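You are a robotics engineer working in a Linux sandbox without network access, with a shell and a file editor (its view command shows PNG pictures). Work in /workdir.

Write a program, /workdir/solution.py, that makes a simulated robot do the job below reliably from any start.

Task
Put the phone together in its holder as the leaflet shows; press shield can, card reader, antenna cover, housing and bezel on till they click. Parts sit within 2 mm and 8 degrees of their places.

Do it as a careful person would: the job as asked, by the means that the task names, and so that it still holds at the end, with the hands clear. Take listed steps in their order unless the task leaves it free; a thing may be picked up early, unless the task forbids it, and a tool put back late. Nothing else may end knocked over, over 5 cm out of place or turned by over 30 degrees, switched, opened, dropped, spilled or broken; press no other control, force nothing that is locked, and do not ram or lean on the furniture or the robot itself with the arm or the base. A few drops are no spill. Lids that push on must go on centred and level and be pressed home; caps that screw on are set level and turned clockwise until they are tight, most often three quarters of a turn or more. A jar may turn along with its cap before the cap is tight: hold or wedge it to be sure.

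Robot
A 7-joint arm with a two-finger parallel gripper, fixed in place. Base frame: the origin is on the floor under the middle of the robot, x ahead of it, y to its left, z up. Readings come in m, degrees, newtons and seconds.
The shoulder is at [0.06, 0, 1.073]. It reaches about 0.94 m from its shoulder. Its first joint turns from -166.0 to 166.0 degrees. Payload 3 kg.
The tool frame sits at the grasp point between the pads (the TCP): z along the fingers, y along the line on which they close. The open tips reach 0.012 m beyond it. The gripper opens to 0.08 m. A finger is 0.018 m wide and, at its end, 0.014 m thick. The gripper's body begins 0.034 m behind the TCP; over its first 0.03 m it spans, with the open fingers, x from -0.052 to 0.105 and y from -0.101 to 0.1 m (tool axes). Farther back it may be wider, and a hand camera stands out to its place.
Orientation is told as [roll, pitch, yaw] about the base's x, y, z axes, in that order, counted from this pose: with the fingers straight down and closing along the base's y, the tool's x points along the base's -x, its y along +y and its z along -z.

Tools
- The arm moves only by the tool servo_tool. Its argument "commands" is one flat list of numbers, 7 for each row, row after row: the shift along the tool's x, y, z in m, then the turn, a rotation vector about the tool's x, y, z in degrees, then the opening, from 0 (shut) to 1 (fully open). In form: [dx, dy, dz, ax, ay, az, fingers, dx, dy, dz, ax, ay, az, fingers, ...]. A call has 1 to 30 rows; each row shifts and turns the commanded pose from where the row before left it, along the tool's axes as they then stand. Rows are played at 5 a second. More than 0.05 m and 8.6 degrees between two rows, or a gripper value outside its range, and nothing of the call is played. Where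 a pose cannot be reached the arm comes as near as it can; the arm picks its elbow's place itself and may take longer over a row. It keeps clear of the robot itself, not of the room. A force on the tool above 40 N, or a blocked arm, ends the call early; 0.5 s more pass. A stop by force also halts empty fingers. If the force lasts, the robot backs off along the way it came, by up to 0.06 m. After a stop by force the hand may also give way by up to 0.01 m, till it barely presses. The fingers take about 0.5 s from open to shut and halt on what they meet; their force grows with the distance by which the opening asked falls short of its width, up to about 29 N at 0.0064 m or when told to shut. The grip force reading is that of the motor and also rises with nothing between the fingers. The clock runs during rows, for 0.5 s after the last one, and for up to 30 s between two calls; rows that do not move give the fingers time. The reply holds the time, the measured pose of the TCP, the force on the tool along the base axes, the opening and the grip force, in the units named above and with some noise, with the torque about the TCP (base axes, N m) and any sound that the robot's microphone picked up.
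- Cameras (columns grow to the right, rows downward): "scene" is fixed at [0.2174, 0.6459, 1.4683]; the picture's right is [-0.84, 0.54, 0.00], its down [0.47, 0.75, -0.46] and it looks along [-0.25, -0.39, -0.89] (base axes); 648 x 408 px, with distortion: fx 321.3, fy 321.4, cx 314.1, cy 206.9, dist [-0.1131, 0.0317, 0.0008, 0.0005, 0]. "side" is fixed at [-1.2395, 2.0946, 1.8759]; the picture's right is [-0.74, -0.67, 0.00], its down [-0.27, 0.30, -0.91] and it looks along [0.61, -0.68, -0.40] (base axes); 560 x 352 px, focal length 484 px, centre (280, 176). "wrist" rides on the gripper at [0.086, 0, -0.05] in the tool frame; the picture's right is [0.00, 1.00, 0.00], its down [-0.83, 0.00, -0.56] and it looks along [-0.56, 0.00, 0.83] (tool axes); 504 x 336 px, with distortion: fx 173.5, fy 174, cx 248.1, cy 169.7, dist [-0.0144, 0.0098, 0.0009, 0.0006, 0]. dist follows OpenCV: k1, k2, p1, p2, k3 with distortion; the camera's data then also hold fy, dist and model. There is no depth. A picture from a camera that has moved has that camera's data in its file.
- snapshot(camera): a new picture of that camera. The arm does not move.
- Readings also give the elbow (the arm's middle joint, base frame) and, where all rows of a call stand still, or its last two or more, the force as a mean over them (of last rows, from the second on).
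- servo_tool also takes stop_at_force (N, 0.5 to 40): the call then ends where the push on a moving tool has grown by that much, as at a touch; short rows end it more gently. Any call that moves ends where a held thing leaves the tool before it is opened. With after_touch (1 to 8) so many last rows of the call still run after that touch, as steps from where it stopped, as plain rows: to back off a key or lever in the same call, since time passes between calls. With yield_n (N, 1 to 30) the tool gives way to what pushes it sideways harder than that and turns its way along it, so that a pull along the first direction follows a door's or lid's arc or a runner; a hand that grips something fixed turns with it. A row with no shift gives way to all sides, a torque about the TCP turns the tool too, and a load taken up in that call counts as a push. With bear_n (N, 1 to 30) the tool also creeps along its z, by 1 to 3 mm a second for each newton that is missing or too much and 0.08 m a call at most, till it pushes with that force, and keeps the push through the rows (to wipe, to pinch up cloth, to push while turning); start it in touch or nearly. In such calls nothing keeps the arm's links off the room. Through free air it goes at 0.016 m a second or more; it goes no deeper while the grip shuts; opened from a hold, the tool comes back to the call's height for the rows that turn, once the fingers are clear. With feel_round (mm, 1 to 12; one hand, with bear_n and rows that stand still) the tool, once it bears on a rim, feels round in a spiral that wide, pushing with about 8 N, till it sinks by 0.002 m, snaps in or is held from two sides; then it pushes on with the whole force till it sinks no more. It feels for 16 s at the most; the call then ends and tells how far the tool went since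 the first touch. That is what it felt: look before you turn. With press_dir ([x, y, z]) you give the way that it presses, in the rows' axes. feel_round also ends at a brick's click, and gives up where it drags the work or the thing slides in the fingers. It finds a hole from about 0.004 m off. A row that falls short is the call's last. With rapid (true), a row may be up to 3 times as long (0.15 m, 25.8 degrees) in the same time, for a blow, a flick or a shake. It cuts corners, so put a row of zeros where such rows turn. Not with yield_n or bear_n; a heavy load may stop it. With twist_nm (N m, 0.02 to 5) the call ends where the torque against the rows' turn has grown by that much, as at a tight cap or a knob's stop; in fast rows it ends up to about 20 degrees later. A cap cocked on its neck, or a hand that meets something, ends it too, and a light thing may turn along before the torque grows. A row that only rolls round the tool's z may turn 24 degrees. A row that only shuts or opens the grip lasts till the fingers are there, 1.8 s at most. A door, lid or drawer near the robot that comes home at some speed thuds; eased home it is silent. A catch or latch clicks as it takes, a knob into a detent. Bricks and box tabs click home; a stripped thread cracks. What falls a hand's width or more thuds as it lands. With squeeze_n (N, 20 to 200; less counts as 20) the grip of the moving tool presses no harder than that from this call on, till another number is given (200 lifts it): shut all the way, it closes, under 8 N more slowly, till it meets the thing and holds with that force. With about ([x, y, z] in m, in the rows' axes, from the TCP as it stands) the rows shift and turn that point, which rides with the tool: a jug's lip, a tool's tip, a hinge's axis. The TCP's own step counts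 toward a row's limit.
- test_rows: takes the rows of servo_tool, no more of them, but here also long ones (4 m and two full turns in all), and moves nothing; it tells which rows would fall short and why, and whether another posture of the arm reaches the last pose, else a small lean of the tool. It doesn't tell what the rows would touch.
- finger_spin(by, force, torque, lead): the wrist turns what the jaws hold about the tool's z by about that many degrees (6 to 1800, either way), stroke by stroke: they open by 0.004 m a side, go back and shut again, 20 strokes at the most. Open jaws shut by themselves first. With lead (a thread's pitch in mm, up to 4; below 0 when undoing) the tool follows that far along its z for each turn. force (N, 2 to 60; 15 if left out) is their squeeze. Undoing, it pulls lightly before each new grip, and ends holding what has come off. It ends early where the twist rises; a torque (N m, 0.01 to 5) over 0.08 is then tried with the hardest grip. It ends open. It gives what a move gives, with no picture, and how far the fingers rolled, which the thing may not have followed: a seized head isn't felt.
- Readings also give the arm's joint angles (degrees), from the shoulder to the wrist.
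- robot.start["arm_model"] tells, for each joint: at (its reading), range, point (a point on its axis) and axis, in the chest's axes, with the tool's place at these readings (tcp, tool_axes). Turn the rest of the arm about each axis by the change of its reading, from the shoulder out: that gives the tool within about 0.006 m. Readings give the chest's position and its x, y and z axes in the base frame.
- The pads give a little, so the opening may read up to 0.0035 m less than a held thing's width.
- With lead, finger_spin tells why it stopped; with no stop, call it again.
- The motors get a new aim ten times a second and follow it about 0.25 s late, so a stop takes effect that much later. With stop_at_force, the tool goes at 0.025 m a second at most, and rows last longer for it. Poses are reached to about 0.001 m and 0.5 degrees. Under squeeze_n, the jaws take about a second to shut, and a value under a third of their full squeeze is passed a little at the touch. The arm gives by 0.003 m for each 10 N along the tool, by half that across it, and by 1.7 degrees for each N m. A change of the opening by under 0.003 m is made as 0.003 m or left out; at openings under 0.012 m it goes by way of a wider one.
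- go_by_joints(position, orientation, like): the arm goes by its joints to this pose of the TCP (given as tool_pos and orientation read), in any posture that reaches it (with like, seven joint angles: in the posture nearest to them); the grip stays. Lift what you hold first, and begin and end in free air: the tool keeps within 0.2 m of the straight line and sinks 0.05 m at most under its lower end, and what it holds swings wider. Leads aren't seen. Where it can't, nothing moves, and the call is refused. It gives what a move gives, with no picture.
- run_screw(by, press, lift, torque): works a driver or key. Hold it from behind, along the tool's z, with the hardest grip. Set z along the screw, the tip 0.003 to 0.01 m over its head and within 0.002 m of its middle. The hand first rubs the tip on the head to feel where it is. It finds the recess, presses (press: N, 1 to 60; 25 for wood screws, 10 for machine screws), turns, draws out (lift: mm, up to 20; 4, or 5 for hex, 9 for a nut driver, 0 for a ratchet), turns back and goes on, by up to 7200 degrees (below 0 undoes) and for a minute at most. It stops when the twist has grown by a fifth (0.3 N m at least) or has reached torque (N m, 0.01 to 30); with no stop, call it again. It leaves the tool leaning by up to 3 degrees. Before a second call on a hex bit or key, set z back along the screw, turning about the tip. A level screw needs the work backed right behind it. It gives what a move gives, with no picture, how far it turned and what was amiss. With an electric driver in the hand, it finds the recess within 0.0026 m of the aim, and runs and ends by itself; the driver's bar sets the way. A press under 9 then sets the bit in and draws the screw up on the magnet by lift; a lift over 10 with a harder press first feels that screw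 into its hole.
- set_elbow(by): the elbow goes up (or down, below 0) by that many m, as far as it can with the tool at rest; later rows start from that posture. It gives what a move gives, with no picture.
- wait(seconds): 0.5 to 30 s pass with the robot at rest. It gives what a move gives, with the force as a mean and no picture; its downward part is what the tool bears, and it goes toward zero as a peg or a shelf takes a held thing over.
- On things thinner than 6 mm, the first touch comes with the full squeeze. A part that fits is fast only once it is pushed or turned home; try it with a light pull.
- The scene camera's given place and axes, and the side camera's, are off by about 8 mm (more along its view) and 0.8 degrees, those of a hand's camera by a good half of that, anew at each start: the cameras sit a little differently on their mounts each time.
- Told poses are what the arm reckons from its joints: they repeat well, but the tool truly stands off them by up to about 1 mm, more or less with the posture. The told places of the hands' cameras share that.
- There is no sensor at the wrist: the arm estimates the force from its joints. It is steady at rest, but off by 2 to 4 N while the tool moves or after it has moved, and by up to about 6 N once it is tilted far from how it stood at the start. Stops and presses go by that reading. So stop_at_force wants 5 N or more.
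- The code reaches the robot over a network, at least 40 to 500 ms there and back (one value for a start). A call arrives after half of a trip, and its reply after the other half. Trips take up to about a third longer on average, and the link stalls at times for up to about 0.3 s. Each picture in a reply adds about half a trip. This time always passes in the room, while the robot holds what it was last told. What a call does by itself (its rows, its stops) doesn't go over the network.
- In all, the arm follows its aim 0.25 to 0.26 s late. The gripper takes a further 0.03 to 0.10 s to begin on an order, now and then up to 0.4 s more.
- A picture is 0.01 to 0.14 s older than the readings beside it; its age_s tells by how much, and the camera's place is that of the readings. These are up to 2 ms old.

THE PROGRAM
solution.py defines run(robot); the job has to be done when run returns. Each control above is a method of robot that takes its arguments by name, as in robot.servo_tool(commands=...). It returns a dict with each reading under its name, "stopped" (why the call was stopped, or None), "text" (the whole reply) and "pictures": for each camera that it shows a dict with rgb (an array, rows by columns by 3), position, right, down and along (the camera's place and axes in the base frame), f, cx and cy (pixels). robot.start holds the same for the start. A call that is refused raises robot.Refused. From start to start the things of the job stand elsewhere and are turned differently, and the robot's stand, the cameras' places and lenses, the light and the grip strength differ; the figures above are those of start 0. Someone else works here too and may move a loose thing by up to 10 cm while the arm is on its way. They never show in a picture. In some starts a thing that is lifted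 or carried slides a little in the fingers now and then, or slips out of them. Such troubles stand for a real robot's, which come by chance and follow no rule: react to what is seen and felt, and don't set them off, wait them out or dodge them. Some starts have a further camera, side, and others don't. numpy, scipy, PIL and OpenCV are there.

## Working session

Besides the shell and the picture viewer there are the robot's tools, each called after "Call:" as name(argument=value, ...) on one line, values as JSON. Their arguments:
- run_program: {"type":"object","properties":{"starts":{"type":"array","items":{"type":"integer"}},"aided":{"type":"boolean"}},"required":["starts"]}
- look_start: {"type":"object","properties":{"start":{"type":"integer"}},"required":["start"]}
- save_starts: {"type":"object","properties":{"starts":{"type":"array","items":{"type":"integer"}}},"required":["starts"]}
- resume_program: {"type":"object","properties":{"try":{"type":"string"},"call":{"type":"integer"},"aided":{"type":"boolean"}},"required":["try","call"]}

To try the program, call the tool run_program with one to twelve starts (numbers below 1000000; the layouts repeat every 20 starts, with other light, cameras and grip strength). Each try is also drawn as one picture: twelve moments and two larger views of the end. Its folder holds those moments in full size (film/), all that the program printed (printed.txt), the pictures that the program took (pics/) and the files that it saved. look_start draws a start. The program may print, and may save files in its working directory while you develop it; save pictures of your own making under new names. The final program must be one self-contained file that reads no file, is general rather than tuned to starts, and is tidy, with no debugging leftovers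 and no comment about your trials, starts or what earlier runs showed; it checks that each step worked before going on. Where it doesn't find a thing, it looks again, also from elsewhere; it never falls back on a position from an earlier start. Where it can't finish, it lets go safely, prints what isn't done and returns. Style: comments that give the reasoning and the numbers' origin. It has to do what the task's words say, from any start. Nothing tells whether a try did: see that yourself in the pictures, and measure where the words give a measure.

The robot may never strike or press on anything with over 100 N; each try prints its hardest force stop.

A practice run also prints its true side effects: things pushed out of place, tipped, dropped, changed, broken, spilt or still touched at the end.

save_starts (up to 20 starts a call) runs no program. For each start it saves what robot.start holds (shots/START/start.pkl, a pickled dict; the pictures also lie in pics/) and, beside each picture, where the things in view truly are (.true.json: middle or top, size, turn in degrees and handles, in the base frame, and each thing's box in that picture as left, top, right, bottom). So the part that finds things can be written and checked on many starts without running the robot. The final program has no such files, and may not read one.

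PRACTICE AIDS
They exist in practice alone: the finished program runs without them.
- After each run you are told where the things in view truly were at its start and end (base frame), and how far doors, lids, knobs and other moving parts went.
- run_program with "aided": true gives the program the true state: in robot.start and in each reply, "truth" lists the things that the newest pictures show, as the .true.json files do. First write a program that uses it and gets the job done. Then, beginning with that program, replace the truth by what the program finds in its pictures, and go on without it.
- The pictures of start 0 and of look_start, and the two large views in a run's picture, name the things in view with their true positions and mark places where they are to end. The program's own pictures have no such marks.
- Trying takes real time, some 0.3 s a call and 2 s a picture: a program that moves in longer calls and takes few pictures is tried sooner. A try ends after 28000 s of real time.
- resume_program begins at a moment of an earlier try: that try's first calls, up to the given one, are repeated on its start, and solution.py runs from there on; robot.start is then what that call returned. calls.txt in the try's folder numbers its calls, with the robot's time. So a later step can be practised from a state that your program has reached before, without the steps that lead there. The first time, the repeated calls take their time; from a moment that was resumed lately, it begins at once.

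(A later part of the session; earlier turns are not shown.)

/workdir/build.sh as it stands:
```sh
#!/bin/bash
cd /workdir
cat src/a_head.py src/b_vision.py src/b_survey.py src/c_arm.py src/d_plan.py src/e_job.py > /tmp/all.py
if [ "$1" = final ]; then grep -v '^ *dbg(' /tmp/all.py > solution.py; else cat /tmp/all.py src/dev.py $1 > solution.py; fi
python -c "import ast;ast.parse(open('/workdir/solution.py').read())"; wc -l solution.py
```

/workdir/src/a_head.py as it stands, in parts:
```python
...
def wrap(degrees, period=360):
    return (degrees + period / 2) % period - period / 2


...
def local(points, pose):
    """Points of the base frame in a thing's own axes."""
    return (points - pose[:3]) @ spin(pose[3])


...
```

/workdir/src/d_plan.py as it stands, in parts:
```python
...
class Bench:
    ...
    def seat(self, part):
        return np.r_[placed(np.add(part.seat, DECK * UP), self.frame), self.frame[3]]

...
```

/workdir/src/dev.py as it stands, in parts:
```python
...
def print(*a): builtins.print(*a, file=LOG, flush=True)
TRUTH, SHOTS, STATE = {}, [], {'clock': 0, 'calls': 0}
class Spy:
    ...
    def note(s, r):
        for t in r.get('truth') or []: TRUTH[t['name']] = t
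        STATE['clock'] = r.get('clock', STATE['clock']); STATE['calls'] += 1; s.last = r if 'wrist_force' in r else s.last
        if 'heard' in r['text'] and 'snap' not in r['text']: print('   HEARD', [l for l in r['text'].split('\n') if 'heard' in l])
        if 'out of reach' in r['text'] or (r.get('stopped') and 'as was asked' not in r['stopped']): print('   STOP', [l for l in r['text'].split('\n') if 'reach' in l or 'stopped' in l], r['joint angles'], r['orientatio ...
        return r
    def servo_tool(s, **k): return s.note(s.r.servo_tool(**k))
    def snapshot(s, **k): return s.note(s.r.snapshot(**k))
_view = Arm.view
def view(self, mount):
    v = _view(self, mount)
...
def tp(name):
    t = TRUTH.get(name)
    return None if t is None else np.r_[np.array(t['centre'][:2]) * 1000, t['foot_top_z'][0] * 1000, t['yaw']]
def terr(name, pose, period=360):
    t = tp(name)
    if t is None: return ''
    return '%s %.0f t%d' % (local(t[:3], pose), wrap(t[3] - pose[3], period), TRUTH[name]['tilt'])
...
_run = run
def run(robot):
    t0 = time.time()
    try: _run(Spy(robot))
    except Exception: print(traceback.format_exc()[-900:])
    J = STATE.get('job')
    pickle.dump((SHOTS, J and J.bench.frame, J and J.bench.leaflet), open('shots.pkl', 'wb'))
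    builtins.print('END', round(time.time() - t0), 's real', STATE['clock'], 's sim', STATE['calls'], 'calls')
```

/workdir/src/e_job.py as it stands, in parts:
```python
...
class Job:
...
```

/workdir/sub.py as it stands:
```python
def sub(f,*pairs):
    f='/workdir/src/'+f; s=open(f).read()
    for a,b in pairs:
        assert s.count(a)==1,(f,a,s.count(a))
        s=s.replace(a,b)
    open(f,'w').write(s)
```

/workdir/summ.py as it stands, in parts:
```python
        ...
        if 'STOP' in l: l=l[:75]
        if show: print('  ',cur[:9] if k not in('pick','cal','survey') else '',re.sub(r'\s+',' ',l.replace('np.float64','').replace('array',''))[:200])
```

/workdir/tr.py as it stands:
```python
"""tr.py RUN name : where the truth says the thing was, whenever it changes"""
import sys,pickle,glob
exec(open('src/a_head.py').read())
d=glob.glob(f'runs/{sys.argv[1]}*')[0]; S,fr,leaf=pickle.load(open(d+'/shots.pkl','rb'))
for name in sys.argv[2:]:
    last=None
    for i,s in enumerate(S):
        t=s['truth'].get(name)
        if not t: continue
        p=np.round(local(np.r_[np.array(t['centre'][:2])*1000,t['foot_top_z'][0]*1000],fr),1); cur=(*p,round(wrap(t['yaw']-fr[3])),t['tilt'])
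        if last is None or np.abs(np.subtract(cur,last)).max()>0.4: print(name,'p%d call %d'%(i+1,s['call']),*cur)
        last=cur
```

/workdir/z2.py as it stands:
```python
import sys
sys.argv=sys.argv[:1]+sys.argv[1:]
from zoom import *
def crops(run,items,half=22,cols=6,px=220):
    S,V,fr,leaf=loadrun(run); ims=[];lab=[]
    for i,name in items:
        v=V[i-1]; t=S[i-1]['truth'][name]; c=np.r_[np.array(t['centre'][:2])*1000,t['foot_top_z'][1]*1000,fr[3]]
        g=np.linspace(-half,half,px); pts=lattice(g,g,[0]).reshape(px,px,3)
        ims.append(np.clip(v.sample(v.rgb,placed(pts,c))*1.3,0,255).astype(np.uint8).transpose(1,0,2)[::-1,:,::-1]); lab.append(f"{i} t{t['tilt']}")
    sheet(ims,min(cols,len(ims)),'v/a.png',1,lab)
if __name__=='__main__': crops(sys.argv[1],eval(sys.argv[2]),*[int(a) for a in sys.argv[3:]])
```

```bash
cd /workdir; python - <<'E'
from sub import sub
sub('dev.py',
('''    try: _run(Spy(robot))
    except Exception: print(traceback.format_exc()[-900:])
    J = STATE.get('job')
''','''    spy = Spy(robot)
    try: _run(spy)
    except Exception: print(traceback.format_exc()[-900:])
    J = STATE.get('job')
    if J:
        spy.snapshot(camera='scene')
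        print('FINAL', len(J.bench.fitted), [(p.name, terr(p.name, J.bench.seat(p), p.period)) for p in J.bench.fitted if tp(p.name) is not None and (np.abs(local(tp(p.name)[:3], J.bench.seat(p))).max() > 1.9 or TRUTH[p.name]['tilt'] or abs(wrap(tp(p.name)[3] - J.bench.frame[3], p.period)) > 4)])
'''),
("    def servo_tool(s, **k): return s.note(s.r.servo_tool(**k))\n","""    def servo_tool(s, **k):
        if STATE['clock'] > STATE.get('cap', 4000): raise RuntimeError('dev time cap')
        return s.note(STATE.get('chaos', lambda f, k: f(**k))(s.r.servo_tool, k))
"""))
E
cat > chaos.py <<'E'


# ---- development only: lets go of parts on the way, to practise the recoveries
STATE['cap'] = 2600; CH = {'done': set(), 'kind': None, 'p': 0.42}
_insert = Job.insert
def insert(self):
    rng = CH.setdefault('rng', np.random.default_rng(int(abs(self.bench.frame.sum()) * 1e4)))
    name = self.held.part.name
    if name not in CH['done']:
        CH['done'].add(name)
        if rng.random() < CH['p']: CH.update(kind=rng.choice(['lift', 'main', 'down'], p=[.08, .8, .12]), job=self, name=name)
    try: return _insert(self)
    finally: CH['kind'] = None
Job.insert = insert
def chaos(call, k):
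    if not CH['kind']: return call(**k)
    rows = np.reshape(k['commands'], (-1, 7)); total = rows[:, :3].sum(0) * 1000; J = CH['job']
    flat = np.hypot(*rows[:, :2].T).sum() * 1000
    kind = 'main' if flat > 25 else 'lift' if total[2] < -15 else 'down' if total[2] > 10 else None
    if kind != CH['kind']: return call(**k)
    CH['kind'] = None
    at = int((len(rows) - 1) * CH['rng'].random() ** 0.7)
    rows = np.r_[rows, np.zeros((3, 7))][:at + 3]; rows[at:, 6] = min(1, (J.arm.width + 10) / 80)
    r = call(commands=[float(x) for x in rows.ravel()])
    print('%4d %3d p%d chaos' % (STATE['clock'], STATE['calls'] - 1, len(SHOTS)), CH['name'].upper(), kind)
    return dict(r, stopped='the held thing left the tool')
STATE['chaos'] = chaos
E
./build.sh chaos.py
```

```text
1466 solution.py
```

Call:
run_program(starts=[109,106,108,113,114,115,116,117,118,119], aided=true)

```text
start 109: the program ran to its end; ended at 1405 s after 606 calls; force stops 1, the hardest at 40 N; side effects: none; picture: runs/024_start109/film.png
truly, at the start (base frame, m): main camera middle [0.395, 0.665, 0.751], turned 86.0 degrees; small camera middle [0.46, 0.569, 0.751], turned 61.0 degrees; loudspeaker middle [0.388, 0.433, 0.75], turned -135.0 degrees; charging port middle [0.447, 0.505, 0.749], turned -34.0 degrees; haptic motor middle [0.354, 0.597, 0.75], turned 74.0 degrees; main board middle [0.199, 0.544, 0.75], turned -72.0 degrees; pouch battery middle [0.234, 0.779, 0.751], turned -119.0 degrees; shield can middle [0.41, 0.624, 0.749], turned -168.0 degrees; card reader middle [0.289, 0.729, 0.749], turned 153.0 degrees; antenna cover middle [0.151, 0.593, 0.749], turned -12.0 degrees; back housing middle [0.127, 0.706, 0.754], turned -47.0 degrees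; camera bezel middle [0.33, 0.403, 0.75], turned 12.0 degrees
truly, at the end (base frame, m): main camera middle [0.249, 0.701, 0.751], turned -116.0 degrees; small camera middle [0.323, 0.65, 0.778], turned 136.0 degrees; earpiece middle [0.37, 0.704, 0.748], turned -149.0 degrees; loudspeaker middle [0.388, 0.433, 0.75], turned -135.0 degrees; charging port middle [0.447, 0.505, 0.749], turned -34.0 degrees; main board middle [0.199, 0.544, 0.75], turned -72.0 degrees; pouch battery middle [0.234, 0.779, 0.751], turned -119.0 degrees; shield can middle [0.411, 0.624, 0.749], turned -169.0 degrees; card reader middle [0.289, 0.729, 0.749], turned 153.0 degrees; antenna cover middle [0.151, 0.593, 0.749], turned -12.0 degrees; back housing middle [0.127, 0.706, 0.754], turned -47.0 degrees; camera bezel middle [0.33, 0.403, 0.75], turned 12.0 degrees; phone frame middle [0.287, 0.612, 0.774], turned -45.0 degrees; work tray middle [0.286, 0.612, 0.756], turned -45.0 degrees; phone leaflet middle [0.502, 0.759, 0.873], turned -48.0 degrees
END 2097 s real 1404.5 s sim 607 calls

start 106: the program ran to its end; ended at 1002 s after 474 calls; force stops 0; side effects: none; picture: runs/024_start106/film.png
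truly, at the start (base frame, m): main camera middle [0.309, 0.815, 0.751], turned 119.0 degrees; small camera middle [0.278, 0.838, 0.751], turned 142.0 degrees; earpiece middle [0.449, 0.554, 0.75], turned -129.0 degrees; loudspeaker middle [0.41, 0.506, 0.75], turned -68.0 degrees; charging port middle [0.349, 0.548, 0.749], turned -127.0 degrees; main board middle [0.249, 0.686, 0.75], turned 21.0 degrees; pouch battery middle [0.293, 0.761, 0.751], turned -45.0 degrees; shield can middle [0.288, 0.529, 0.749], turned -45.0 degrees; card reader middle [0.376, 0.453, 0.749], turned -64.0 degrees; antenna cover middle [0.206, 0.636, 0.749], turned -92.0 degrees; back housing middle [0.128, 0.713, 0.754], turned -14.0 degrees; camera bezel middle [0.521, 0.613, 0.75], turned 130.0 degrees; phone frame middle [0.322, 0.647, 0.774], turned -45.0 degrees; work tray middle [0.322, 0.647, 0.756], turned -45.0 degrees
truly, at the end (base frame, m): main camera middle [0.281, 0.708, 0.751], turned 59.0 degrees; small camera middle [0.358, 0.685, 0.778], turned -45.0 degrees; earpiece middle [0.449, 0.554, 0.75], turned -129.0 degrees; loudspeaker middle [0.41, 0.506, 0.75], turned -68.0 degrees; charging port middle [0.349, 0.548, 0.749], turned -126.0 degrees; haptic motor middle [0.491, 0.535, 0.75], turned 62.0 degrees; main board middle [0.249, 0.686, 0.75], turned 21.0 degrees; pouch battery middle [0.293, 0.761, 0.751], turned -45.0 degrees; shield can middle [0.289, 0.529, 0.749], turned -45.0 degrees; card reader middle [0.376, 0.453, 0.749], turned -64.0 degrees; antenna cover middle [0.206, 0.636, 0.749], turned -92.0 degrees; back housing middle [0.128, 0.713, 0.754], turned -14.0 degrees; camera bezel middle [0.521, 0.613, 0.75], turned 130.0 degrees; phone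 frame middle [0.322, 0.647, 0.774], turned -45.0 degrees; work tray middle [0.322, 0.647, 0.756], turned -45.0 degrees; phone leaflet middle [0.541, 0.843, 0.873], turned -36.0 degrees
END 1737 s real 1002.4 s sim 475 calls

start 108: the program ran to its end; ended at 2602 s after 1028 calls; force stops 0; side effects: none; picture: runs/024_start108/film.png
truly, at the start (base frame, m): main camera middle [0.587, 0.426, 0.751], turned 122.0 degrees; small camera middle [0.485, 0.389, 0.751], turned -84.0 degrees; earpiece middle [0.554, 0.431, 0.75], turned 50.0 degrees; loudspeaker middle [0.435, 0.37, 0.75], turned 28.0 degrees; charging port middle [0.407, 0.409, 0.749], turned -137.0 degrees; haptic motor middle [0.631, 0.494, 0.75], turned 176.0 degrees; main board middle [0.381, 0.566, 0.75], turned -45.0 degrees; pouch battery middle [0.434, 0.619, 0.751], turned -45.0 degrees; shield can middle [0.552, 0.297, 0.749], turned -66.0 degrees; card reader middle [0.535, 0.399, 0.749], turned -33.0 degrees; antenna cover middle [0.349, 0.462, 0.749], turned 175.0 degrees; back housing middle [0.332, 0.636, 0.754], turned -45.0 degrees; camera bezel middle [0.576, 0.368, 0.75], turned -160.0 degrees
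truly, at the end (base frame, m): main camera middle [0.489, 0.554, 0.778], turned 135.0 degrees; small camera middle [0.499, 0.543, 0.778], turned 45.0 degrees; earpiece middle [0.511, 0.532, 0.777], turned -45.0 degrees; main board middle [0.486, 0.528, 0.777], turned -44.0 degrees; pouch battery middle [0.456, 0.499, 0.778], turned -45.0 degrees; shield can middle [0.478, 0.535, 0.78], turned -44.0 degrees; card reader middle [0.496, 0.518, 0.78], turned 135.0 degrees; antenna cover middle [0.429, 0.472, 0.782], turned -45.0 degrees; back housing middle [0.414, 0.56, 0.764], turned -45.0 degrees; camera bezel middle [0.576, 0.368, 0.75], turned -160.0 degrees; phone frame middle [0.463, 0.506, 0.774], turned -45.0 degrees; work tray middle [0.463, 0.506, 0.756], turned -45.0 degrees; phone leaflet middle [0.658, 0.727, 0.873], turned -34.0 degrees
END 3967 s real 2600.1 s sim 1029 calls

start 113: the program ran to its end; ended at 1499 s after 805 calls; force stops 2, the hardest at 40 N; side effects: none; picture: runs/024_start113/film.png
truly, at the start (base frame, m): main camera middle [0.637, 0.347, 0.751], turned 147.0 degrees; loudspeaker middle [0.699, 0.431, 0.75], turned -61.0 degrees; main board middle [0.508, 0.525, 0.75], turned 96.0 degrees; pouch battery middle [0.54, 0.584, 0.751], turned -45.0 degrees; shield can middle [0.529, 0.365, 0.749], turned 171.0 degrees; card reader middle [0.623, 0.265, 0.749], turned -148.0 degrees; antenna cover middle [0.447, 0.491, 0.749], turned -45.0 degrees; back housing middle [0.438, 0.601, 0.754], turned -45.0 degrees; camera bezel middle [0.661, 0.291, 0.75], turned -45.0 degrees
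truly, at the end (base frame, m): pouch battery middle [0.563, 0.464, 0.778], turned -45.0 degrees; back housing middle [0.57, 0.47, 0.779], turned -45.0 degrees; camera bezel middle [0.601, 0.514, 0.787], turned -46.0 degrees; phone frame middle [0.57, 0.47, 0.774], turned -45.0 degrees; work tray middle [0.569, 0.47, 0.756], turned -45.0 degrees; phone leaflet middle [0.764, 0.723, 0.873], turned -43.0 degrees
END 2299 s real 1499.3 s sim 806 calls

start 114: the program ran to its end; ended at 2247 s after 942 calls; force stops 0; side effects: none; picture: runs/024_start114/film.png
truly, at the start (base frame, m): main camera middle [0.382, 0.464, 0.751], turned 18.0 degrees; small camera middle [0.429, 0.619, 0.751], turned 57.0 degrees; earpiece middle [0.553, 0.513, 0.75], turned 60.0 degrees; loudspeaker middle [0.296, 0.46, 0.75], turned -115.0 degrees; charging port middle [0.379, 0.662, 0.749], turned 145.0 degrees; haptic motor middle [0.361, 0.374, 0.75], turned -4.0 degrees; main board middle [0.242, 0.648, 0.75], turned -69.0 degrees; pouch battery middle [0.293, 0.69, 0.751], turned -45.0 degrees; shield can middle [0.462, 0.518, 0.749], turned 133.0 degrees; card reader middle [0.492, 0.563, 0.749], turned -112.0 degrees; antenna cover middle [0.233, 0.508, 0.749], turned -77.0 degrees; back housing middle [0.191, 0.707, 0.754], turned -45.0 degrees; camera bezel middle [0.412, 0.424, 0.75], turned 79.0 degrees; phone frame middle [0.322, 0.576, 0.774], turned -45.0 degrees; work tray middle [0.322, 0.576, 0.756], turned -45.0 degrees
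truly, at the end (base frame, m): main board middle [0.344, 0.599, 0.777], turned -45.0 degrees; pouch battery middle [0.315, 0.57, 0.778], turned -45.0 degrees; antenna cover middle [0.287, 0.542, 0.782], turned -47.0 degrees; back housing middle [0.322, 0.577, 0.779], turned -45.0 degrees; camera bezel middle [0.353, 0.62, 0.787], turned -46.0 degrees; phone frame middle [0.322, 0.577, 0.774], turned -45.0 degrees; work tray middle [0.322, 0.576, 0.756], turned -45.0 degrees; phone leaflet middle [0.426, 0.823, 0.873], turned -48.0 degrees
END 4006 s real 2247.1 s sim 943 calls

start 115: the program ran to its end; ended at 2617 s after 1062 calls; force stops 1, the hardest at 40 N; side effects: none; picture: runs/024_start115/film.png
truly, at the start (base frame, m): main camera middle [0.049, 0.566, 0.751], turned -34.0 degrees; small camera middle [0.429, 0.489, 0.751], turned 48.0 degrees; earpiece middle [0.292, 0.299, 0.75], turned 118.0 degrees; loudspeaker middle [0.378, 0.508, 0.75], turned 108.0 degrees; charging port middle [0.366, 0.442, 0.749], turned -51.0 degrees; haptic motor middle [0.339, 0.559, 0.75], turned 148.0 degrees; main board middle [0.1, 0.497, 0.75], turned -51.0 degrees; pouch battery middle [0.222, 0.619, 0.751], turned -45.0 degrees; shield can middle [0.318, 0.403, 0.749], turned 47.0 degrees; card reader middle [0.303, 0.614, 0.749], turned 153.0 degrees; antenna cover middle [0.158, 0.54, 0.749], turned -168.0 degrees; back housing middle [0.12, 0.636, 0.754], turned -45.0 degrees; camera bezel middle [0.223, 0.37, 0.75], turned -53.0 degrees; phone frame middle [0.251, 0.506, 0.774], turned -45.0 degrees; work tray middle [0.251, 0.506, 0.756], turned -45.0 degrees
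truly, at the end (base frame, m): main camera middle [0.278, 0.553, 0.779], turned -135.0 degrees; small camera middle [0.288, 0.543, 0.778], turned -135.0 degrees; earpiece middle [0.3, 0.532, 0.777], turned -45.0 degrees; charging port middle [0.22, 0.469, 0.776], turned -45.0 degrees; haptic motor middle [0.229, 0.459, 0.777], turned -45.0 degrees; main board middle [0.274, 0.528, 0.777], turned -45.0 degrees; pouch battery middle [0.222, 0.62, 0.751], turned -45.0 degrees; shield can middle [0.267, 0.535, 0.78], turned 135.0 degrees; card reader middle [0.307, 0.515, 0.773], turned 49.0 degrees; antenna cover middle [0.217, 0.472, 0.782], turned -46.0 degrees; back housing middle [0.12, 0.637, 0.754], turned -45.0 degrees; camera bezel middle [0.223, 0.37, 0.75], turned -53.0 degrees; phone frame middle [0.251, 0.506, 0.774], turned -45.0 degrees; work tray middle [0.251, 0.506, 0.756], turned -45.0 degrees; phone leaflet middle [0.483, 0.71, 0.873], turned -53.0 degrees
END 3496 s real 2614.9 s sim 1063 calls

start 116: the program ran to its end; ended at 2601 s after 1010 calls; force stops 1, the hardest at 40 N; side effects: none; picture: runs/024_start116/film.png
truly, at the start (base frame, m): main camera middle [0.334, 0.639, 0.751], turned -129.0 degrees; small camera middle [0.368, 0.321, 0.751], turned -87.0 degrees; earpiece middle [0.394, 0.291, 0.75], turned -41.0 degrees; loudspeaker middle [0.515, 0.327, 0.75], turned -89.0 degrees; charging port middle [0.547, 0.385, 0.749], turned 57.0 degrees; haptic motor middle [0.564, 0.31, 0.75], turned 11.0 degrees; main board middle [0.31, 0.496, 0.75], turned -45.0 degrees; pouch battery middle [0.363, 0.549, 0.751], turned -45.0 degrees; shield can middle [0.429, 0.241, 0.749], turned -135.0 degrees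; card reader middle [0.388, 0.596, 0.749], turned 33.0 degrees; antenna cover middle [0.27, 0.455, 0.749], turned -45.0 degrees; back housing middle [0.262, 0.566, 0.754], turned -45.0 degrees; camera bezel middle [0.331, 0.344, 0.75], turned 136.0 degrees; phone frame middle [0.392, 0.435, 0.774], turned -45.0 degrees; work tray middle [0.392, 0.435, 0.756], turned -45.0 degrees
truly, at the end (base frame, m): main camera middle [0.418, 0.484, 0.778], turned -45.0 degrees; small camera middle [0.429, 0.473, 0.778], turned -45.0 degrees; earpiece middle [0.441, 0.461, 0.777], turned 135.0 degrees; loudspeaker middle [0.348, 0.411, 0.777], turned 135.0 degrees; charging port middle [0.361, 0.398, 0.776], turned -45.0 degrees; haptic motor middle [0.371, 0.389, 0.777], turned 135.0 degrees; main board middle [0.415, 0.458, 0.777], turned -45.0 degrees; pouch battery middle [0.363, 0.548, 0.751], turned -45.0 degrees; shield can middle [0.408, 0.465, 0.78], turned 135.0 degrees; card reader middle [0.329, 0.491, 0.755], turned 56.0 degrees; antenna cover middle [0.358, 0.401, 0.782], turned 134.0 degrees; back housing middle [0.262, 0.566, 0.754], turned -45.0 degrees; camera bezel middle [0.331, 0.344, 0.75], turned 136.0 degrees; phone frame middle [0.393, 0.435, 0.774], turned -45.0 degrees; work tray middle [0.393, 0.435, 0.756], turned -45.0 degrees; phone leaflet middle [0.639, 0.585, 0.873], turned -42.0 degrees
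END 3744 s real 2600.8 s sim 1011 calls

start 117: the program ran to its end; ended at 1587 s after 789 calls; force stops 1, the hardest at 40 N; side effects: none; picture: runs/024_start117/film.png
truly, at the start (base frame, m): main camera middle [0.355, 0.366, 0.751], turned 78.0 degrees; small camera middle [0.281, 0.378, 0.751], turned -154.0 degrees; earpiece middle [0.437, 0.296, 0.75], turned 79.0 degrees; loudspeaker middle [0.38, 0.31, 0.75], turned -135.0 degrees; charging port middle [0.453, 0.539, 0.749], turned -131.0 degrees; haptic motor middle [0.433, 0.376, 0.75], turned 179.0 degrees; main board middle [0.178, 0.492, 0.75], turned 124.0 degrees; pouch battery middle [0.328, 0.584, 0.751], turned -45.0 degrees; shield can middle [0.525, 0.445, 0.749], turned 25.0 degrees; card reader middle [0.455, 0.407, 0.749], turned 28.0 degrees; antenna cover middle [0.284, 0.486, 0.749], turned -150.0 degrees; back housing middle [0.226, 0.601, 0.754], turned -45.0 degrees; camera bezel middle [0.421, 0.573, 0.75], turned -45.0 degrees; phone frame middle [0.357, 0.47, 0.774], turned -45.0 degrees; work tray middle [0.357, 0.47, 0.756], turned -45.0 degrees
truly, at the end (base frame, m): back housing middle [0.357, 0.471, 0.779], turned -45.0 degrees; camera bezel middle [0.388, 0.514, 0.787], turned -45.0 degrees; phone frame middle [0.357, 0.471, 0.774], turned -45.0 degrees; work tray middle [0.357, 0.47, 0.756], turned -45.0 degrees; phone leaflet middle [0.628, 0.603, 0.873], turned -33.0 degrees
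END 2217 s real 1586.8 s sim 790 calls

start 118: the program ran to its end; ended at 814 s after 380 calls; force stops 0; side effects: none; picture: runs/024_start118/film.png
truly, at the start (base frame, m): main camera middle [0.469, 0.494, 0.751], turned -61.0 degrees; small camera middle [0.279, 0.753, 0.751], turned -140.0 degrees; earpiece middle [0.363, 0.677, 0.75], turned -58.0 degrees; loudspeaker middle [0.521, 0.523, 0.75], turned 108.0 degrees; charging port middle [0.404, 0.642, 0.749], turned 32.0 degrees; haptic motor middle [0.339, 0.423, 0.75], turned 16.0 degrees; main board middle [0.26, 0.622, 0.75], turned 31.0 degrees; pouch battery middle [0.293, 0.69, 0.751], turned -45.0 degrees; shield can middle [0.263, 0.486, 0.749], turned 96.0 degrees; card reader middle [0.399, 0.376, 0.749], turned 124.0 degrees; antenna cover middle [0.17, 0.578, 0.749], turned -112.0 degrees; back housing middle [0.182, 0.679, 0.754], turned -44.0 degrees; camera bezel middle [0.459, 0.532, 0.75], turned -134.0 degrees
truly, at the end (base frame, m): main camera middle [0.364, 0.599, 0.78], turned -57.0 degrees; small camera middle [0.358, 0.614, 0.778], turned -45.0 degrees; earpiece middle [0.363, 0.677, 0.75], turned -58.0 degrees; loudspeaker middle [0.521, 0.523, 0.75], turned 108.0 degrees; charging port middle [0.404, 0.642, 0.749], turned 32.0 degrees; haptic motor middle [0.339, 0.423, 0.75], turned 16.0 degrees; main board middle [0.244, 0.648, 0.75], turned 37.0 degrees; pouch battery middle [0.293, 0.69, 0.751], turned -45.0 degrees; shield can middle [0.263, 0.486, 0.749], turned 96.0 degrees; card reader middle [0.399, 0.376, 0.749], turned 124.0 degrees; antenna cover middle [0.17, 0.578, 0.749], turned -112.0 degrees; back housing middle [0.182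, 0.679, 0.754], turned -44.0 degrees; camera bezel middle [0.459, 0.532, 0.75], turned -133.0 degrees; phone frame middle [0.322, 0.576, 0.774], turned -45.0 degrees; work tray middle [0.322, 0.576, 0.756], turned -45.0 degrees; phone leaflet middle [0.578, 0.736, 0.873], turned -54.0 degrees
END 1473 s real 814.0 s sim 381 calls

start 119: the program ran to its end; ended at 899 s after 366 calls; force stops 0; side effects: none; picture: runs/024_start119/film.png
truly, at the start (base frame, m): main camera middle [0.245, 0.643, 0.751], turned -33.0 degrees; small camera middle [0.457, 0.444, 0.751], turned -168.0 degrees; earpiece middle [0.354, 0.242, 0.75], turned 13.0 degrees; loudspeaker middle [0.433, 0.373, 0.75], turned -73.0 degrees; charging port middle [0.332, 0.271, 0.749], turned -117.0 degrees; haptic motor middle [0.388, 0.418, 0.75], turned 93.0 degrees; main board middle [0.247, 0.469, 0.75], turned 166.0 degrees; pouch battery middle [0.301, 0.559, 0.751], turned -24.0 degrees; shield can middle [0.425, 0.48, 0.749], turned 71.0 degrees; card reader middle [0.468, 0.339, 0.749], turned -137.0 degrees; antenna cover middle [0.188, 0.41, 0.749], turned 2.0 degrees; back housing middle [0.191, 0.566, 0.754], turned -45.0 degrees; camera bezel middle [0.488, 0.397, 0.75], turned -164.0 degrees
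truly, at the end (base frame, m): main camera middle [0.245, 0.643, 0.751], turned -33.0 degrees; small camera middle [0.388, 0.371, 0.751], turned -160.0 degrees; earpiece middle [0.354, 0.242, 0.75], turned 13.0 degrees; loudspeaker middle [0.433, 0.373, 0.75], turned -73.0 degrees; charging port middle [0.332, 0.271, 0.749], turned -117.0 degrees; haptic motor middle [0.388, 0.418, 0.75], turned 93.0 degrees; main board middle [0.247, 0.469, 0.75], turned 166.0 degrees; pouch battery middle [0.301, 0.559, 0.751], turned -24.0 degrees; shield can middle [0.425, 0.48, 0.749], turned 71.0 degrees; card reader middle [0.468, 0.339, 0.749], turned -137.0 degrees; antenna cover middle [0.188, 0.41, 0.749], turned 2.0 degrees; back housing middle [0.191, 0.566, 0.754], turned -45.0 degrees; camera bezel middle [0.488, 0.397, 0.75], turned -164.0 degrees; phone frame middle [0.322, 0.435, 0.774], turned -45.0 degrees; work tray middle [0.322, 0.435, 0.756], turned -45.0 degrees; phone leaflet middle [0.531, 0.625, 0.873], turned -48.0 degrees
END 1565 s real 898.7 s sim 367 calls
```

```bash
cd /workdir; for r in 109 106 118 119; do echo "== $r"; sed -n '/chaos/,$p' runs/024_start$r/log.txt | grep -v "^ *[0-9]* *[0-9]* p[0-9]* \(hover\)" | sed 's/np.float64//g; s/  */ /g; s/small camera/sc/g; s/main camera/mc/g' | cut -c1-135 | head -32; done
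```

```text
== 109
 200 88 p26 chaos SMALL CAMERA main
 STOP [] [42.7, 41.7, 19.1, 100.3, -19.2, 41.4, -13.6] [0.2, 0.2, 85.5]
sc: the held thing left the tool
 203 89 p26 trouble w 20.0 [98. 45.1 65.5]
 242 120 p40 survey missing ['earpiece'] low [('shield can', 0.76)]
 284 126 p41 pick SMALL CAMERA like 1.55 t0 s0 l0 g4 0 [-0.1 -0.5 0.5] -0 t0 floor 0.1 [-0.2 -0.1]
 289 130 p41 grip w 9.9 lead 3.1 [0.8 0.1]
 306 136 p41 put [0. 0.] high -0.7 [-0.4 0.4]
 311 141 p42 seat [0.1 0.6] 0.8 like 1.41 m2.1 [-0.9 0.6 0.5] 1 t0
 318 144 p42 top -0.1
 355 154 p43 pick MAIN CAMERA like 1.94 t45 s0 l0 g4 None [-0.2 -0.5 0.5] -1 t0 floor 0.0 [0.1 0.5]
 360 158 p43 grip w 18.7 lead 0.8 [0.7 0.1]
 372 163 p43 aside -0.9
 389 172 p44 pick MAIN CAMERA like 2.09 t0 s0 l0 g4 0 [-0.4 0.2 0.5] 0 t0 floor 0.2 [ 0.5 -0.2]
 395 176 p44 grip w 13.0 lead 2.8 [-0.1 0.5]
 397 177 p44 chaos MAIN CAMERA main
 STOP [] [71.1, 45.3, -4.3, 90.5, 4.6, 44.4, 103.4] [-0.1, 0.1, -38.6]
mc: the held thing left the tool
 398 178 p44 trouble w 23.1 [ 5.3 51.8 66. ]
 437 208 p58 survey missing ['earpiece'] low []
 498 215 p59 slid [ -6.3 -23.2 0. ]
 527 223 p60 slid [ 9.2 -34.8 0. ]
 544 230 p61 pick MAIN CAMERA like 2.25 t0 s0 l0 g4 0 [0.3 0.7 0.5] 1 t0 floor 0.0 [-0.6 0.6]
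 549 234 p61 grip w 13.0 lead 3.3 [ 0.1 -0.9]
 STOP ['stopped in row 18: the held thing left the tool; the commanded pose is now the measured one'] [73.7, 46.7, -5.8, 88.0, 6.2, 45.
mc: stopped in row 18: the held thing left the tool; the commanded pose is now the measured one
 555 236 p61 trouble w 0.0 [-15.3 52.7 66.7]
 594 266 p75 survey missing ['mc'] low [('earpiece', 0.53)] ('earpiece', '[-215.5 219.6 -6.5] 69 t46')
 594 266 p75 try mc over [14. 14.] like 1.91 at [-72. 63. 0.] true at [-71. 63. 1.] t180
 631 270 p77 inspect mc over [14. 14.] like 2.16 at [-71. 63. 0.] true at [-71. 63. 1.] t180
 645 273 p77 feel -0.4 7.6
 661 279 p77 pick MAIN CAMERA like 2.16 t0 s7 l-12 g4 None [ 0. -0. 0.5] -0 t180 floor -0.1 [-0.2 0. ]
== 106
 199 90 p26 chaos SMALL CAMERA main
 STOP [] [75.5, 57.1, -5.8, 68.7, 6.0, 54.3, 111.0] [0.2, 0.1, -42.1]
sc: the held thing left the tool
 201 91 p26 trouble w 20.0 [-67.6 35.8 66.1]
 236 121 p40 survey missing [] low []
 277 127 p41 pick SMALL CAMERA like 1.84 t0 s0 l0 g4 0 [ 0.3 -0. -0.1] -0 t0 floor -0.2 [ 0.3 -0.4]
 282 131 p41 grip w 10.0 lead 2.5 [-0.4 0.2]
 299 137 p41 put [0. 0.] high -0.3 [-0.3 0.3]
 303 142 p42 seat [ 0.1 -0.3] 0.8 like 1.53 m2.3 [-0.4 -0.1 -0.1] 0 t0
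 310 145 p42 top -0.3
 333 155 p43 pick MAIN CAMERA like 2.32 t60 s0 l30 g4 None [ 0.1 -0.1 -0.1] -0 t0 floor -0.1 [-0. 0.6]
 338 159 p43 grip w 13.3 lead 0.5 [ 0.3 -0. ]
 354 166 p43 aside 0.1
 372 176 p44 pick MAIN CAMERA like 2.36 t0 s0 l0 g4 0 [-0.4 -0.4 -0.1] 1 t0 floor -0.0 [0.4 0.1]
 376 180 p44 grip w 12.9 lead 2.1 [ 0.3 -0.1]
 378 181 p44 chaos MAIN CAMERA main
 STOP [] [63.6, 58.3, 12.1, 67.4, -12.5, 55.2, 25.5] [0.1, -0.2, 51.7]
mc: the held thing left the tool
 383 182 p44 trouble w 22.9 [-69. 37.5 65.3]
 417 212 p58 survey missing [] low [] ('mc', '[-272.9 118.6 -0.1] 14 t180')
 465 220 p60 pick MAIN CAMERA like 0.99 t0 s0 l0 g4 0 [ 273.2 -118.7 -0.1] 14 t180 floor 0.1 [-0. -0.2]
 470 224 p60 grip w 0.4 lead 2.5 [-1.1 0. ]
mc: the fingers are empty
 470 224 p60 trouble w 0.4 [ 200.1 -105.3 14.7]
 505 254 p74 survey missing [] low [('mc', 0.63)] ('mc', '[-269.3 119.2 -0.1] 14 t180')
 554 262 p76 pick MAIN CAMERA like 0.94 t0 s0 l0 g4 0 [ 273.1 -118.5 -0.1] 14 t180 floor 0.1 [ 0.5 -0. ]
 559 266 p76 grip w 0.0 lead 3.4 [ 0.5 -0. ]
mc: the fingers are empty
 559 266 p76 trouble w 0.0 [ 201.1 -104. 15.6]
 595 295 p90 survey missing [] low [('mc', 0.79)] ('mc', '[-269.8 125.4 -0.1] 13 t180')
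 643 303 p92 pick MAIN CAMERA like 1.02 t0 s0 l0 g4 0 [ 280.7 -113.1 -0.1] 15 t180 floor -0.1 [-0.1 -0.1]
 649 307 p92 grip w 0.0 lead 3.3 [0.3 0.1]
== 118
 197 90 p27 chaos MAIN CAMERA main
 STOP [] [67.4, 43.8, -2.5, 93.3, 2.6, 43.0, 108.8] [-0.1, 0.0, -45.0]
mc: the held thing left the tool
 199 91 p27 trouble w 23.0 [-16.3 52.5 64.7]
 237 121 p41 survey missing [] low [('mc', 0.66)] ('mc', '[-167.8 146.6 28.6] -11 t0')
 285 129 p43 pick MAIN CAMERA like 0.90 t180 s2.5 l0 g4 1 [-162.7 151.4 28.6] -12 t0 floor -0.1 [0.3 0. ]
 290 133 p43 grip w 0.0 lead 3.1 [ 0.4 -0.1]
mc: the fingers are empty
 290 133 p43 trouble w 0.0 [ 174.1 -105.1 15.1]
 325 162 p57 survey missing [] low [] ('mc', '[-163.7 151.7 28.6] -12 t0')
 375 171 p59 pick MAIN CAMERA like 0.93 t0 s-2.5 l0 g4 1 [-162.3 151. 28.6] -12 t0 floor -0.1 [-0.4 0.5]
 380 175 p59 grip w 0.0 lead 2.6 [ 0. -0.6]
mc: the fingers are empty
 380 175 p59 trouble w 0.0 [ 173.8 -105.4 14.6]
 415 204 p73 survey missing [] low [] ('mc', '[-186.9 152.1 28.6] -12 t0')
 467 213 p75 pick MAIN CAMERA like 0.91 t0 s-2.5 l0 g4 1 [149.9 193.3 28.6] -12 t0 floor -0.2 [ 0.3 -0.2]
 472 217 p75 grip w 0.0 lead 2.5 [-0. -0.1]
mc: the fingers are empty
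 472 217 p75 trouble w 0.0 [ 205.8 -107.6 14.4]
 506 246 p89 survey missing [] low [('mc', 0.63)] ('mc', '[-165.8 148.6 28.6] -11 t0')
 553 254 p91 pick MAIN CAMERA like 0.96 t180 s2.5 l0 g4 1 [-161.5 152. 28.6] -12 t0 floor 0.0 [-0. -0.5]
 558 258 p91 grip w 0.0 lead 3.2 [ 0.3 -0. ]
mc: the fingers are empty
 558 258 p91 trouble w 0.0 [ 173.8 -104.7 15.3]
 593 287 p105 survey missing [] low [] ('mc', '[-178.9 161. 28.6] -15 t0')
 634 293 p106 pick MAIN CAMERA like 0.90 t180 s2.5 l0 g4 1 [151. 192.7 28.6] -12 t0 floor 0.2 [0.6 0.3]
 639 297 p106 grip w 0.0 lead 2.0 [0.3 0.4]
mc: the fingers are empty
 639 297 p106 trouble w 0.0 [ 206.2 -107. 14.3]
 677 326 p120 survey missing [] low [] ('mc', '[-169.1 146.4 28.6] -10 t0')
 717 332 p121 pick MAIN CAMERA like 0.96 t180 s2.5 l0 g4 1 [-162.4 151.3 28.6] -12 t0 floor -0.3 [ 0.3 -0.6]
 722 336 p121 grip w 0.0 lead 2.8 [ 0.3 -0.4]
== 119
```

```bash
cd /workdir; cat > ep.sh <<'E'
#!/bin/bash
# ep.sh RUN FROM TO : compact log between two sim times
awk -v a=$2 -v b=$3 '{ if ($1 ~ /^[0-9]+$/) t=$1+0; if (t>=a && t<=b) print }' runs/$1/log.txt | grep -v " hover \|STOP \[\]\|held thing left the tool\|trouble w" | sed -E 's/np.float64//g; s/ +/ /g; s/\[ /[/g; s/\. / /g; s/\.\]/]/g; s/^ ?([0-9]+) [0-9]+ /\1 /; s/small camera/sc/g; s/main camera/mc/g; s/(charging|haptic|antenna|pouch|back|camera|main|card) ([a-z]+)/\2/g; s/survey missing/srv/; s/true at/true/; s/(grip w [^[]*).*/\1/; s/(floor [^ ]*).*/\1/; s/(put .*high [^ ]*).*/\1/' | cut -c1-125
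E
chmod +x ep.sh; ./ep.sh 024_start109 640 1500 | head -50; echo; echo == 119;  ./ep.sh 024_start119 100 900 | head -24
```

```text
645 p77 feel -0.4 7.6
661 p77 pick MAIN CAMERA like 2.16 t0 s7 l-12 g4 None [0 -0 0.5] -0 t180 floor -0.1
666 p77 grip w 13.5 lead 0.8 
682 p77 aside -0.8
699 p79 inspect mc over [14 14] like 2.17 at [-91 38 0] true [-92 38 1] t180
709 p79 feel -0.3 7.7
719 p79 pick MAIN CAMERA like 2.17 t0 s0 l0 g4 None [-0.4 0.1 0.5] 90 t180 floor 0.0
724 p79 grip w 13.5 lead 0.7 
738 p79 aside -0.8
750 p81 inspect mc over [14 14] like 2.16 at [-90 37 0] true [-90 36 1] t180
759 p81 feel -0.2 7.8
771 p81 pick MAIN CAMERA like 2.16 t0 s0 l0 g4 None [0.6 -0.6 0.5] -89 t180 floor -0.1
776 p81 grip w 13.5 lead 0.6 
791 p81 aside -0.7
801 p83 inspect mc over [14 14] like 2.09 at [-90 37 0] true [-90 36 1] t180
812 p83 feel -0.2 7.8
823 p83 pick MAIN CAMERA like 2.09 t90 s0 l0 g4 None [0.3 0.3 0.5] -90 t180 floor 0.0
828 p83 grip w 13.5 lead 0.2 
842 p83 aside -0.1
857 p85 inspect mc over [14 14] like 2.20 at [-90 36 0] true [-90 36 1] t180
868 p85 feel -0.4 7.6
878 p85 pick MAIN CAMERA like 2.20 t0 s0 l0 g4 None [-0 0.1 0.5] -90 t180 floor 0.0
883 p85 grip w 13.5 lead 0.8 
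899 p85 aside -0.3
910 p87 inspect mc over [14 14] like 2.19 at [-90 36 0] true [-90 36 1] t180
920 p87 feel -0.2 7.8
931 p87 pick MAIN CAMERA like 2.19 t90 s0 l0 g4 None [0.2 0.6 0.5] -1 t180 floor 0.1
937 p87 grip w 13.5 lead 0.6 
951 p87 aside 0.1
962 p89 inspect mc over [14 14] like 2.07 at [-91 36 0] true [-91 36 1] t180
972 p89 feel -0.2 7.8
982 p89 pick MAIN CAMERA like 2.07 t90 s0 l0 g4 None [0.4 -0.2 0.5] -89 t180 floor 0.0
987 p89 grip w 13.5 lead 0.1 
1001 p89 aside 0.1
1017 p91 inspect mc over [14 14] like 2.10 at [-90 36 0] true [-90 36 1] t180
1027 p91 feel -0.4 7.6
1038 p91 pick MAIN CAMERA like 2.10 t90 s0 l0 g4 None [-0 0 0.5] 0 t180 floor -0.3
1043 p91 grip w 13.5 lead 0.7 
1057 p91 aside -0.3
1069 p93 inspect mc over [14 14] like 2.20 at [-89 37 0] true [-90 37 1] t180
1081 p93 feel -0.4 7.6
1092 p93 pick MAIN CAMERA like 2.20 t90 s0 l0 g4 None [0.2 0.6 0.5] -0 t180 floor -0.3
1098 p93 grip w 13.5 lead 0.6 
1113 p93 aside -1.0
1123 p95 inspect mc over [14 14] like 2.10 at [-90 36 0] true [-90 35 1] t180
1133 p95 feel -0.1 7.9
1144 p95 pick MAIN CAMERA like 2.10 t90 s0 l0 g4 None [0.4 0.4 0.5] -90 t180 floor -0.2
1149 p95 grip w 13.5 lead 1.0 
1164 p95 aside 1.6
1179 p97 inspect mc over [14 14] like 2.17 at [-90 36 0] true [-91 36 1] t180

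== 119
118 p24 srv [] low []
170 p25 pick SMALL CAMERA like 1.88 t180 s-2.5 l0 g4 1 [0.2 0.4 -7.3] -0 t0 floor -1.1
176 p25 grip w 0.0 lead 2.1 
sc: the fingers are empty
218 p39 srv [] low []
270 p40 pick SMALL CAMERA like 1.74 t180 s-2.5 l0 g4 1 [-0.1 0.4 -7.3] -0 t0 floor -1.1
276 p40 grip w 0.0 lead 2.9 
sc: the fingers are empty
319 p54 srv [] low []
370 p55 pick SMALL CAMERA like 1.75 t180 s-2.5 l0 g4 1 [0 0.1 -7.3] -0 t0 floor -1.5
377 p55 grip w 0.0 lead 2.5 
sc: the fingers are empty
419 p69 srv [] low []
470 p70 pick SMALL CAMERA like 1.76 t180 s-2.5 l0 g4 1 [0.4 0.7 -7.3] 0 t0 floor -1.5
477 p70 grip w 0.0 lead 2.7 
sc: the fingers are empty
520 p84 srv [] low []
566 p85 pick SMALL CAMERA like 1.57 t270 s0 l12 g4 None [-0.1 -0.6 -7.3] -0 t0 floor -1.5
572 p85 grip w 6.4 lead 0.9 
587 p85 aside -2.2
606 p86 pick SMALL CAMERA like 1.57 t0 s0 l0 g4 0 [-0.2 0.7 -7.3] -0 t0 floor -1.5
613 p86 grip w 0.0 lead 2.8 
sc: the fingers are empty
658 p100 srv [] low []
```

```bash
cd /workdir; for r in 108 113 114 115 116 117; do echo "== $r"; grep -n "chaos\|FINAL\|Stopped\|Error\|stopped in" runs/024_start$r/log.txt | grep -v STOP | sed -E 's/^[0-9]+: *//; s/ [0-9]+ p[0-9]+ chaos//; s/ main$//' | cut -c1-70 | tr '\n' ';'; echo; done
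```

```text
== 108
507 LOUDSPEAKER;877 ANTENNA COVER;1313 MAIN BOARD;1622 SHIELD CAN down;1842 BACK HOUSING;if STATE['clock'] > STATE.get('cap', 4000): raise RuntimeError('dev ti;RuntimeError: dev time cap;FINAL 11 [];
== 113
186  SMALL CAMERA lift;318 MAIN CAMERA;446 EARPIECE;736 LOUDSPEAKER;1227 POUCH BATTERY down;1390 CAMERA BEZEL;FINAL 13 [];
== 114
425 LOUDSPEAKER;677 ANTENNA COVER;1822 SHIELD CAN;2092 BACK HOUSING;FINAL 13 [];
== 115
170  SMALL CAMERA;866 EARPIECE lift;1009 CHARGING PORT;1515 ANTENNA COVER;1843 CARD READER;if STATE['clock'] > STATE.get('cap', 4000): raise RuntimeError('dev ti;RuntimeError: dev time cap;FINAL 9 [('main camera', '[ 2.6  0.6 -0.3] -0 t12')];
== 116
196  MAIN CAMERA lift;340 EARPIECE;526 LOUDSPEAKER;798 SHIELD CAN;939 CARD READER;if STATE['clock'] > STATE.get('cap', 4000): raise RuntimeError('dev ti;RuntimeError: dev time cap;FINAL 9 [];
== 117
160  SMALL CAMERA down;1079 ANTENNA COVER down;1277 CARD READER;FINAL 13 [];
```

```bash
cd /workdir; head -4 runs/024_start119/log.txt | cut -c1-250; sed -n '18,30p' runs/024_start119/calls.txt | cut -c1-220; grep -h " cal " runs/02[34]*/log.txt | sed -E 's/.* cal //' | cut -c1-100
```

```text
   0   0 p0 mat [328. 436. 720. 132.] 0.9130175
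   9   5 p2 holder [(array([326.5, 433. , 740.6, -44.7]), np.float64(2.0803196172855785)), (array([326.5, 433. , 740.6, 135.2]), np.float64(1.9772009291615347))]
  73  25 p10 cal 20 [  4.4   1.3 -12.2   0.5  -0.4  -0.5] [321.6 435.1 754.3 -44.9] [ 0.3  0.2 10.7] -0 t0 leaf 0.86 (array([ 1.2, -1.9]), np.float64(0.8))
 118  54 p24 survey missing [] low []
18 59.0 s servo_tool
19 59.4 s snapshot
20 61.0 s servo_tool
21 61.4 s snapshot
22 65.9 s servo_tool
23 67.9 s servo_tool
24 69.3 s servo_tool
25 73.4 s servo_tool
26 76.5 s servo_tool
27 80.1 s servo_tool
28 80.5 s snapshot
29 82.3 s servo_tool
30 82.7 s snapshot
22 [-2.3  3.   2.1  0.5  0.3 -0.1] [321.6 505.8 747.2 -44.9] [ 0.2  0.4 17.8] -0 t0 leaf 1.0 (array(
24 [ 5.6 -3.2 -6.7  0.4 -0.4  0.4] [250.2 576.2 747.2 -44.9] [ 0.7  0.4 17.8] -0 t0 leaf 0.62 (array
20 [-6.5 -0.7  5.1  0.6  0.2  0.2] [535.4 180.1 747.2 -90. ] [ 0.1 -0.4 17.8] 0 t0 leaf 0.73 (array(
20 [-4.1 -2.3 -1.6  0.2  0.3  0.3] [534.6  80.7 746.8 -89.9] [ 0.7  0.4 18.2] -0 t0 leaf 0.8 (array(
20 [-2.7 -4.1  0.6  0.9  0.2  0. ] [463.1 505.5 747.1 -45.2] [-0.4  0.3 17.9] 0 t0 leaf 0.81 (array(
22 [-2.6  1.3  2.   0.5 -0.1  0.5] [356.8 611.8 747.2 -45. ] [-0.   0.3 17.8] -0 t0 leaf 0.99 (array
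24 [ 3.   7.6 -0.2  0.6 -0.4  0.2] [427.3 611.6 747.  -44.9] [ 0.3  0.8 18. ] -0 t0 leaf 0.93 (array
22 [ 3.4 -3.1 -5.1  0.4 -0.5  0. ] [286.7 611.2 746.5 -45. ] [-1.1  0.1 18.5] 0 t0 leaf 0.8 (array([
20 [-6.1 -0.8  3.2  0.3  0.3 -0. ] [497.8 541.8 747.6 -44.9] [ 1.4  0.3 17.4] -0 t0 leaf 0.64 (array
21 [ 1.1 -0.6  3.2  0.8 -0.5 -0.2] [251.2 505.5 747.2 -45.1] [-0.4  0.2 17.8] 0 t0 leaf 0.99 (array(
24 [ 1.3 -3.5  2.9  0.3  0.1 -0.2] [322.  646.9 747.1 -45.1] [-0.1  0.1 17.9] 0 t0 leaf 0.69 (array(
22 [ 2.   5.7 -2.8  0.2 -0.4  0.3] [463.2 505.9 747.5 -44.8] [-0.3 -0.1 17.5] -0 t0 leaf 0.99 (array
22 [ 3.9 -2.9 -5.   0.6 -0.4 -0.2] [286.7 611.1 746.5 -45.3] [-1.2  0.1 18.5] 0 t0 leaf 0.81 (array(
22 [ 1.3  3.9  2.2 -0.   0.3 -0.2] [569.2 470.5 747.1 -45. ] [ 0.2 -0.5 17.9] -0 t0 leaf 0.99 (array
24 [-0.4 -2.7  4.7  0.2 -0.2 -0.4] [321.5 576.3 747.3 -45. ] [ 0.6  0.2 17.7] 0 t0 leaf 0.98 (array(
20 [-2.5  2.5 -3.6  0.4 -0.3 -0.6] [250.3 505.6 747.3 -45. ] [ 0.2  0.8 17.7] -0 t0 leaf 0.86 (array
24 [-1.9 -0.6 -3.   0.3 -0.4 -0.2] [392.7 435.3 747.9 -44.9] [ 0.5 -0.  17.1] -0 t0 leaf 0.7 (array(
22 [-1.6 -1.1 -1.7  0.3  0.   0. ] [357.2 470.3 747.  -45. ] [ 0.  -0.3 18. ] 0 t0 leaf 0.58 (array(
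24 [ 3.4 -2.6 -4.1  0.7 -0.5  0.3] [321.9 576.  747.4 -44.9] [ 0.1  0.1 17.6] -0 t0 leaf 0.8 (array(
20 [  4.4   1.3 -12.2   0.5  -0.4  -0.5] [321.6 435.1 754.3 -44.9] [ 0.3  0.2 10.7] -0 t0 leaf 0.86 
```

```bash
cd /workdir; echo == 108; ./ep.sh 024_start108 1842 2600 | head -42
```

```text
== 108
1842 p167 chaos BACK HOUSING main
1898 p181 srv [] low []
1925 p182 slid [-9.4 34.7 0 ]
1940 p184 inspect housing up/50 [60 94] like 0.55 at [-97 18 0] true [-72 2 -0] t20
2016 p198 srv [] low [('bezel', 0.6)]
2042 p199 slid [-9.4 34.7 0 ]
2056 p201 inspect housing up/50 [60 94] like 0.58 at [-98 20 0] true [-72 2 -0] t20
2131 p215 srv [] low []
2159 p216 slid [-9.4 34.7 0 ]
2173 p218 inspect housing over/50 [130 49] like 0.61 at [-87 10 0] true [-72 3 -0] t20
2249 p232 srv [] low [] ('housing', '[0.9 -2.9 -0.5] -0 t20')
2277 p233 slid [-9.4 34.7 0 ]
2291 p235 inspect housing up/-30 [59 130] like 0.64 at [-89 6 32] true [-72 3 -0] t20
2367 p249 srv [] low [('bezel', 0.59)]
2392 p250 slid [-9.4 34.7 0 ]
2407 p252 inspect housing over/50 [130 49] like 0.65 at [-87 12 0] true [-73 4 -0] t19
2483 p266 srv [] low []
2512 p267 slid [-9.4 34.7 0 ]
2526 p269 inspect housing up/50 [60 94] like 0.59 at [-98 21 0] true [-73 4 -0] t19
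y
 views = [self.look(placed((x + dx, y + dy, 0), bench.mat), bench.mat[3] + turn, height)
 ~~~~~~~~~^^^^^^^^^^^^^^^^^^^^^^^^^^^^^^^^^^^^^^^^^^^^^^^^^^^^^^^^^^^^^^^^^^^^^
 File "solution.py", line 973, in look
 self.travel(*self.vantage(point, heading, height, back)[:2])
 ~~~~~~~~~~~^^^^^^^^^^^^^^^^^^^^^^^^^^^^^^^^^^^^^^^^^^^^^^^^^
 File "solution.py", line 949, in travel
 arm.move(end, heading)
 ~~~~~~~~^^^^^^^^^^^^^^
 File "solution.py", line 623, in move
 self.play(rows + [[0] * 6])
 ~~~~~~~~~^^^^^^^^^^^^^^^^^^
 File "solution.py", line 604, in play
 reply = self.robot.servo_tool(commands=commands, **options)
 File "solution.py", line 1380, in servo_tool
 if STATE['clock'] > STATE.get('cap', 4000): raise RuntimeError('dev time cap')
 ^^^^^^^^^^^^^^^^^^^^^^^^^^^^^^^^^^
RuntimeError: dev time cap

FINAL 11 []
```

```bash
cd /workdir; python tr.py 024_start109 "main camera" | head -8; grep -h -B1 -A2 " slid " runs/024_start1{13,14,15,16,17}/log.txt | grep -v "^--" | sed -E 's/ +/ /g' | cut -c1-130 | head -40; python z2.py 024_start108 "[(182,'back housing'),(183,'back housing'),(184,'back housing'),(176,'back housing')]" 80 4
```

```text
main camera p1 call 3 37.9 114.9 0.5 131 0
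main camera p44 call 168 108.9 44.5 0.5 131 0
main camera p45 call 182 59.3 82.4 0.5 36 0
main camera p60 call 218 66.4 72.6 0.5 34 0
main camera p61 call 226 86.2 62.8 0.5 32 0
main camera p62 call 240 -71.5 62.7 0.5 -134 180
main camera p78 call 295 -91.8 37.9 0.5 -70 180
main camera p80 call 319 -90.4 36.5 0.5 -69 180
1052 520 p123 feel 1.2 17.2
1083 526 p123 slid [-3.1 11.6 0. ]
1091 531 p125 inspect card reader over [17. 4.] like 1.31 at [-53. 58. 18.] true at [-54. 59. -1.] t67
1117 535 p125 feel -15.4 0.1
2020 765 p217 feel 1.1 17.1
2048 771 p217 slid [-11.6 3.1 0. ]
2057 776 p219 inspect card reader over [17. 4.] like 1.39 at [-51. 57. 0.] true at [-55. 57. -1.] t68
2079 779 p219 feel 1.2 17.2
2107 785 p219 slid [-11.6 3.1 0. ]
2115 790 p221 inspect card reader over [17. 4.] like 1.47 at [-51. 54. 0.] true at [-54. 53. -1.] t70
2132 793 p221 feel 1.3 17.3
2154 799 p221 slid [-3.1 11.6 0. ]
2162 804 p223 inspect card reader over [17. 4.] like 1.88 at [-57. 53. 0.] true at [-57. 53. -1.] t90
2179 807 p223 feel 0.8 16.8
```

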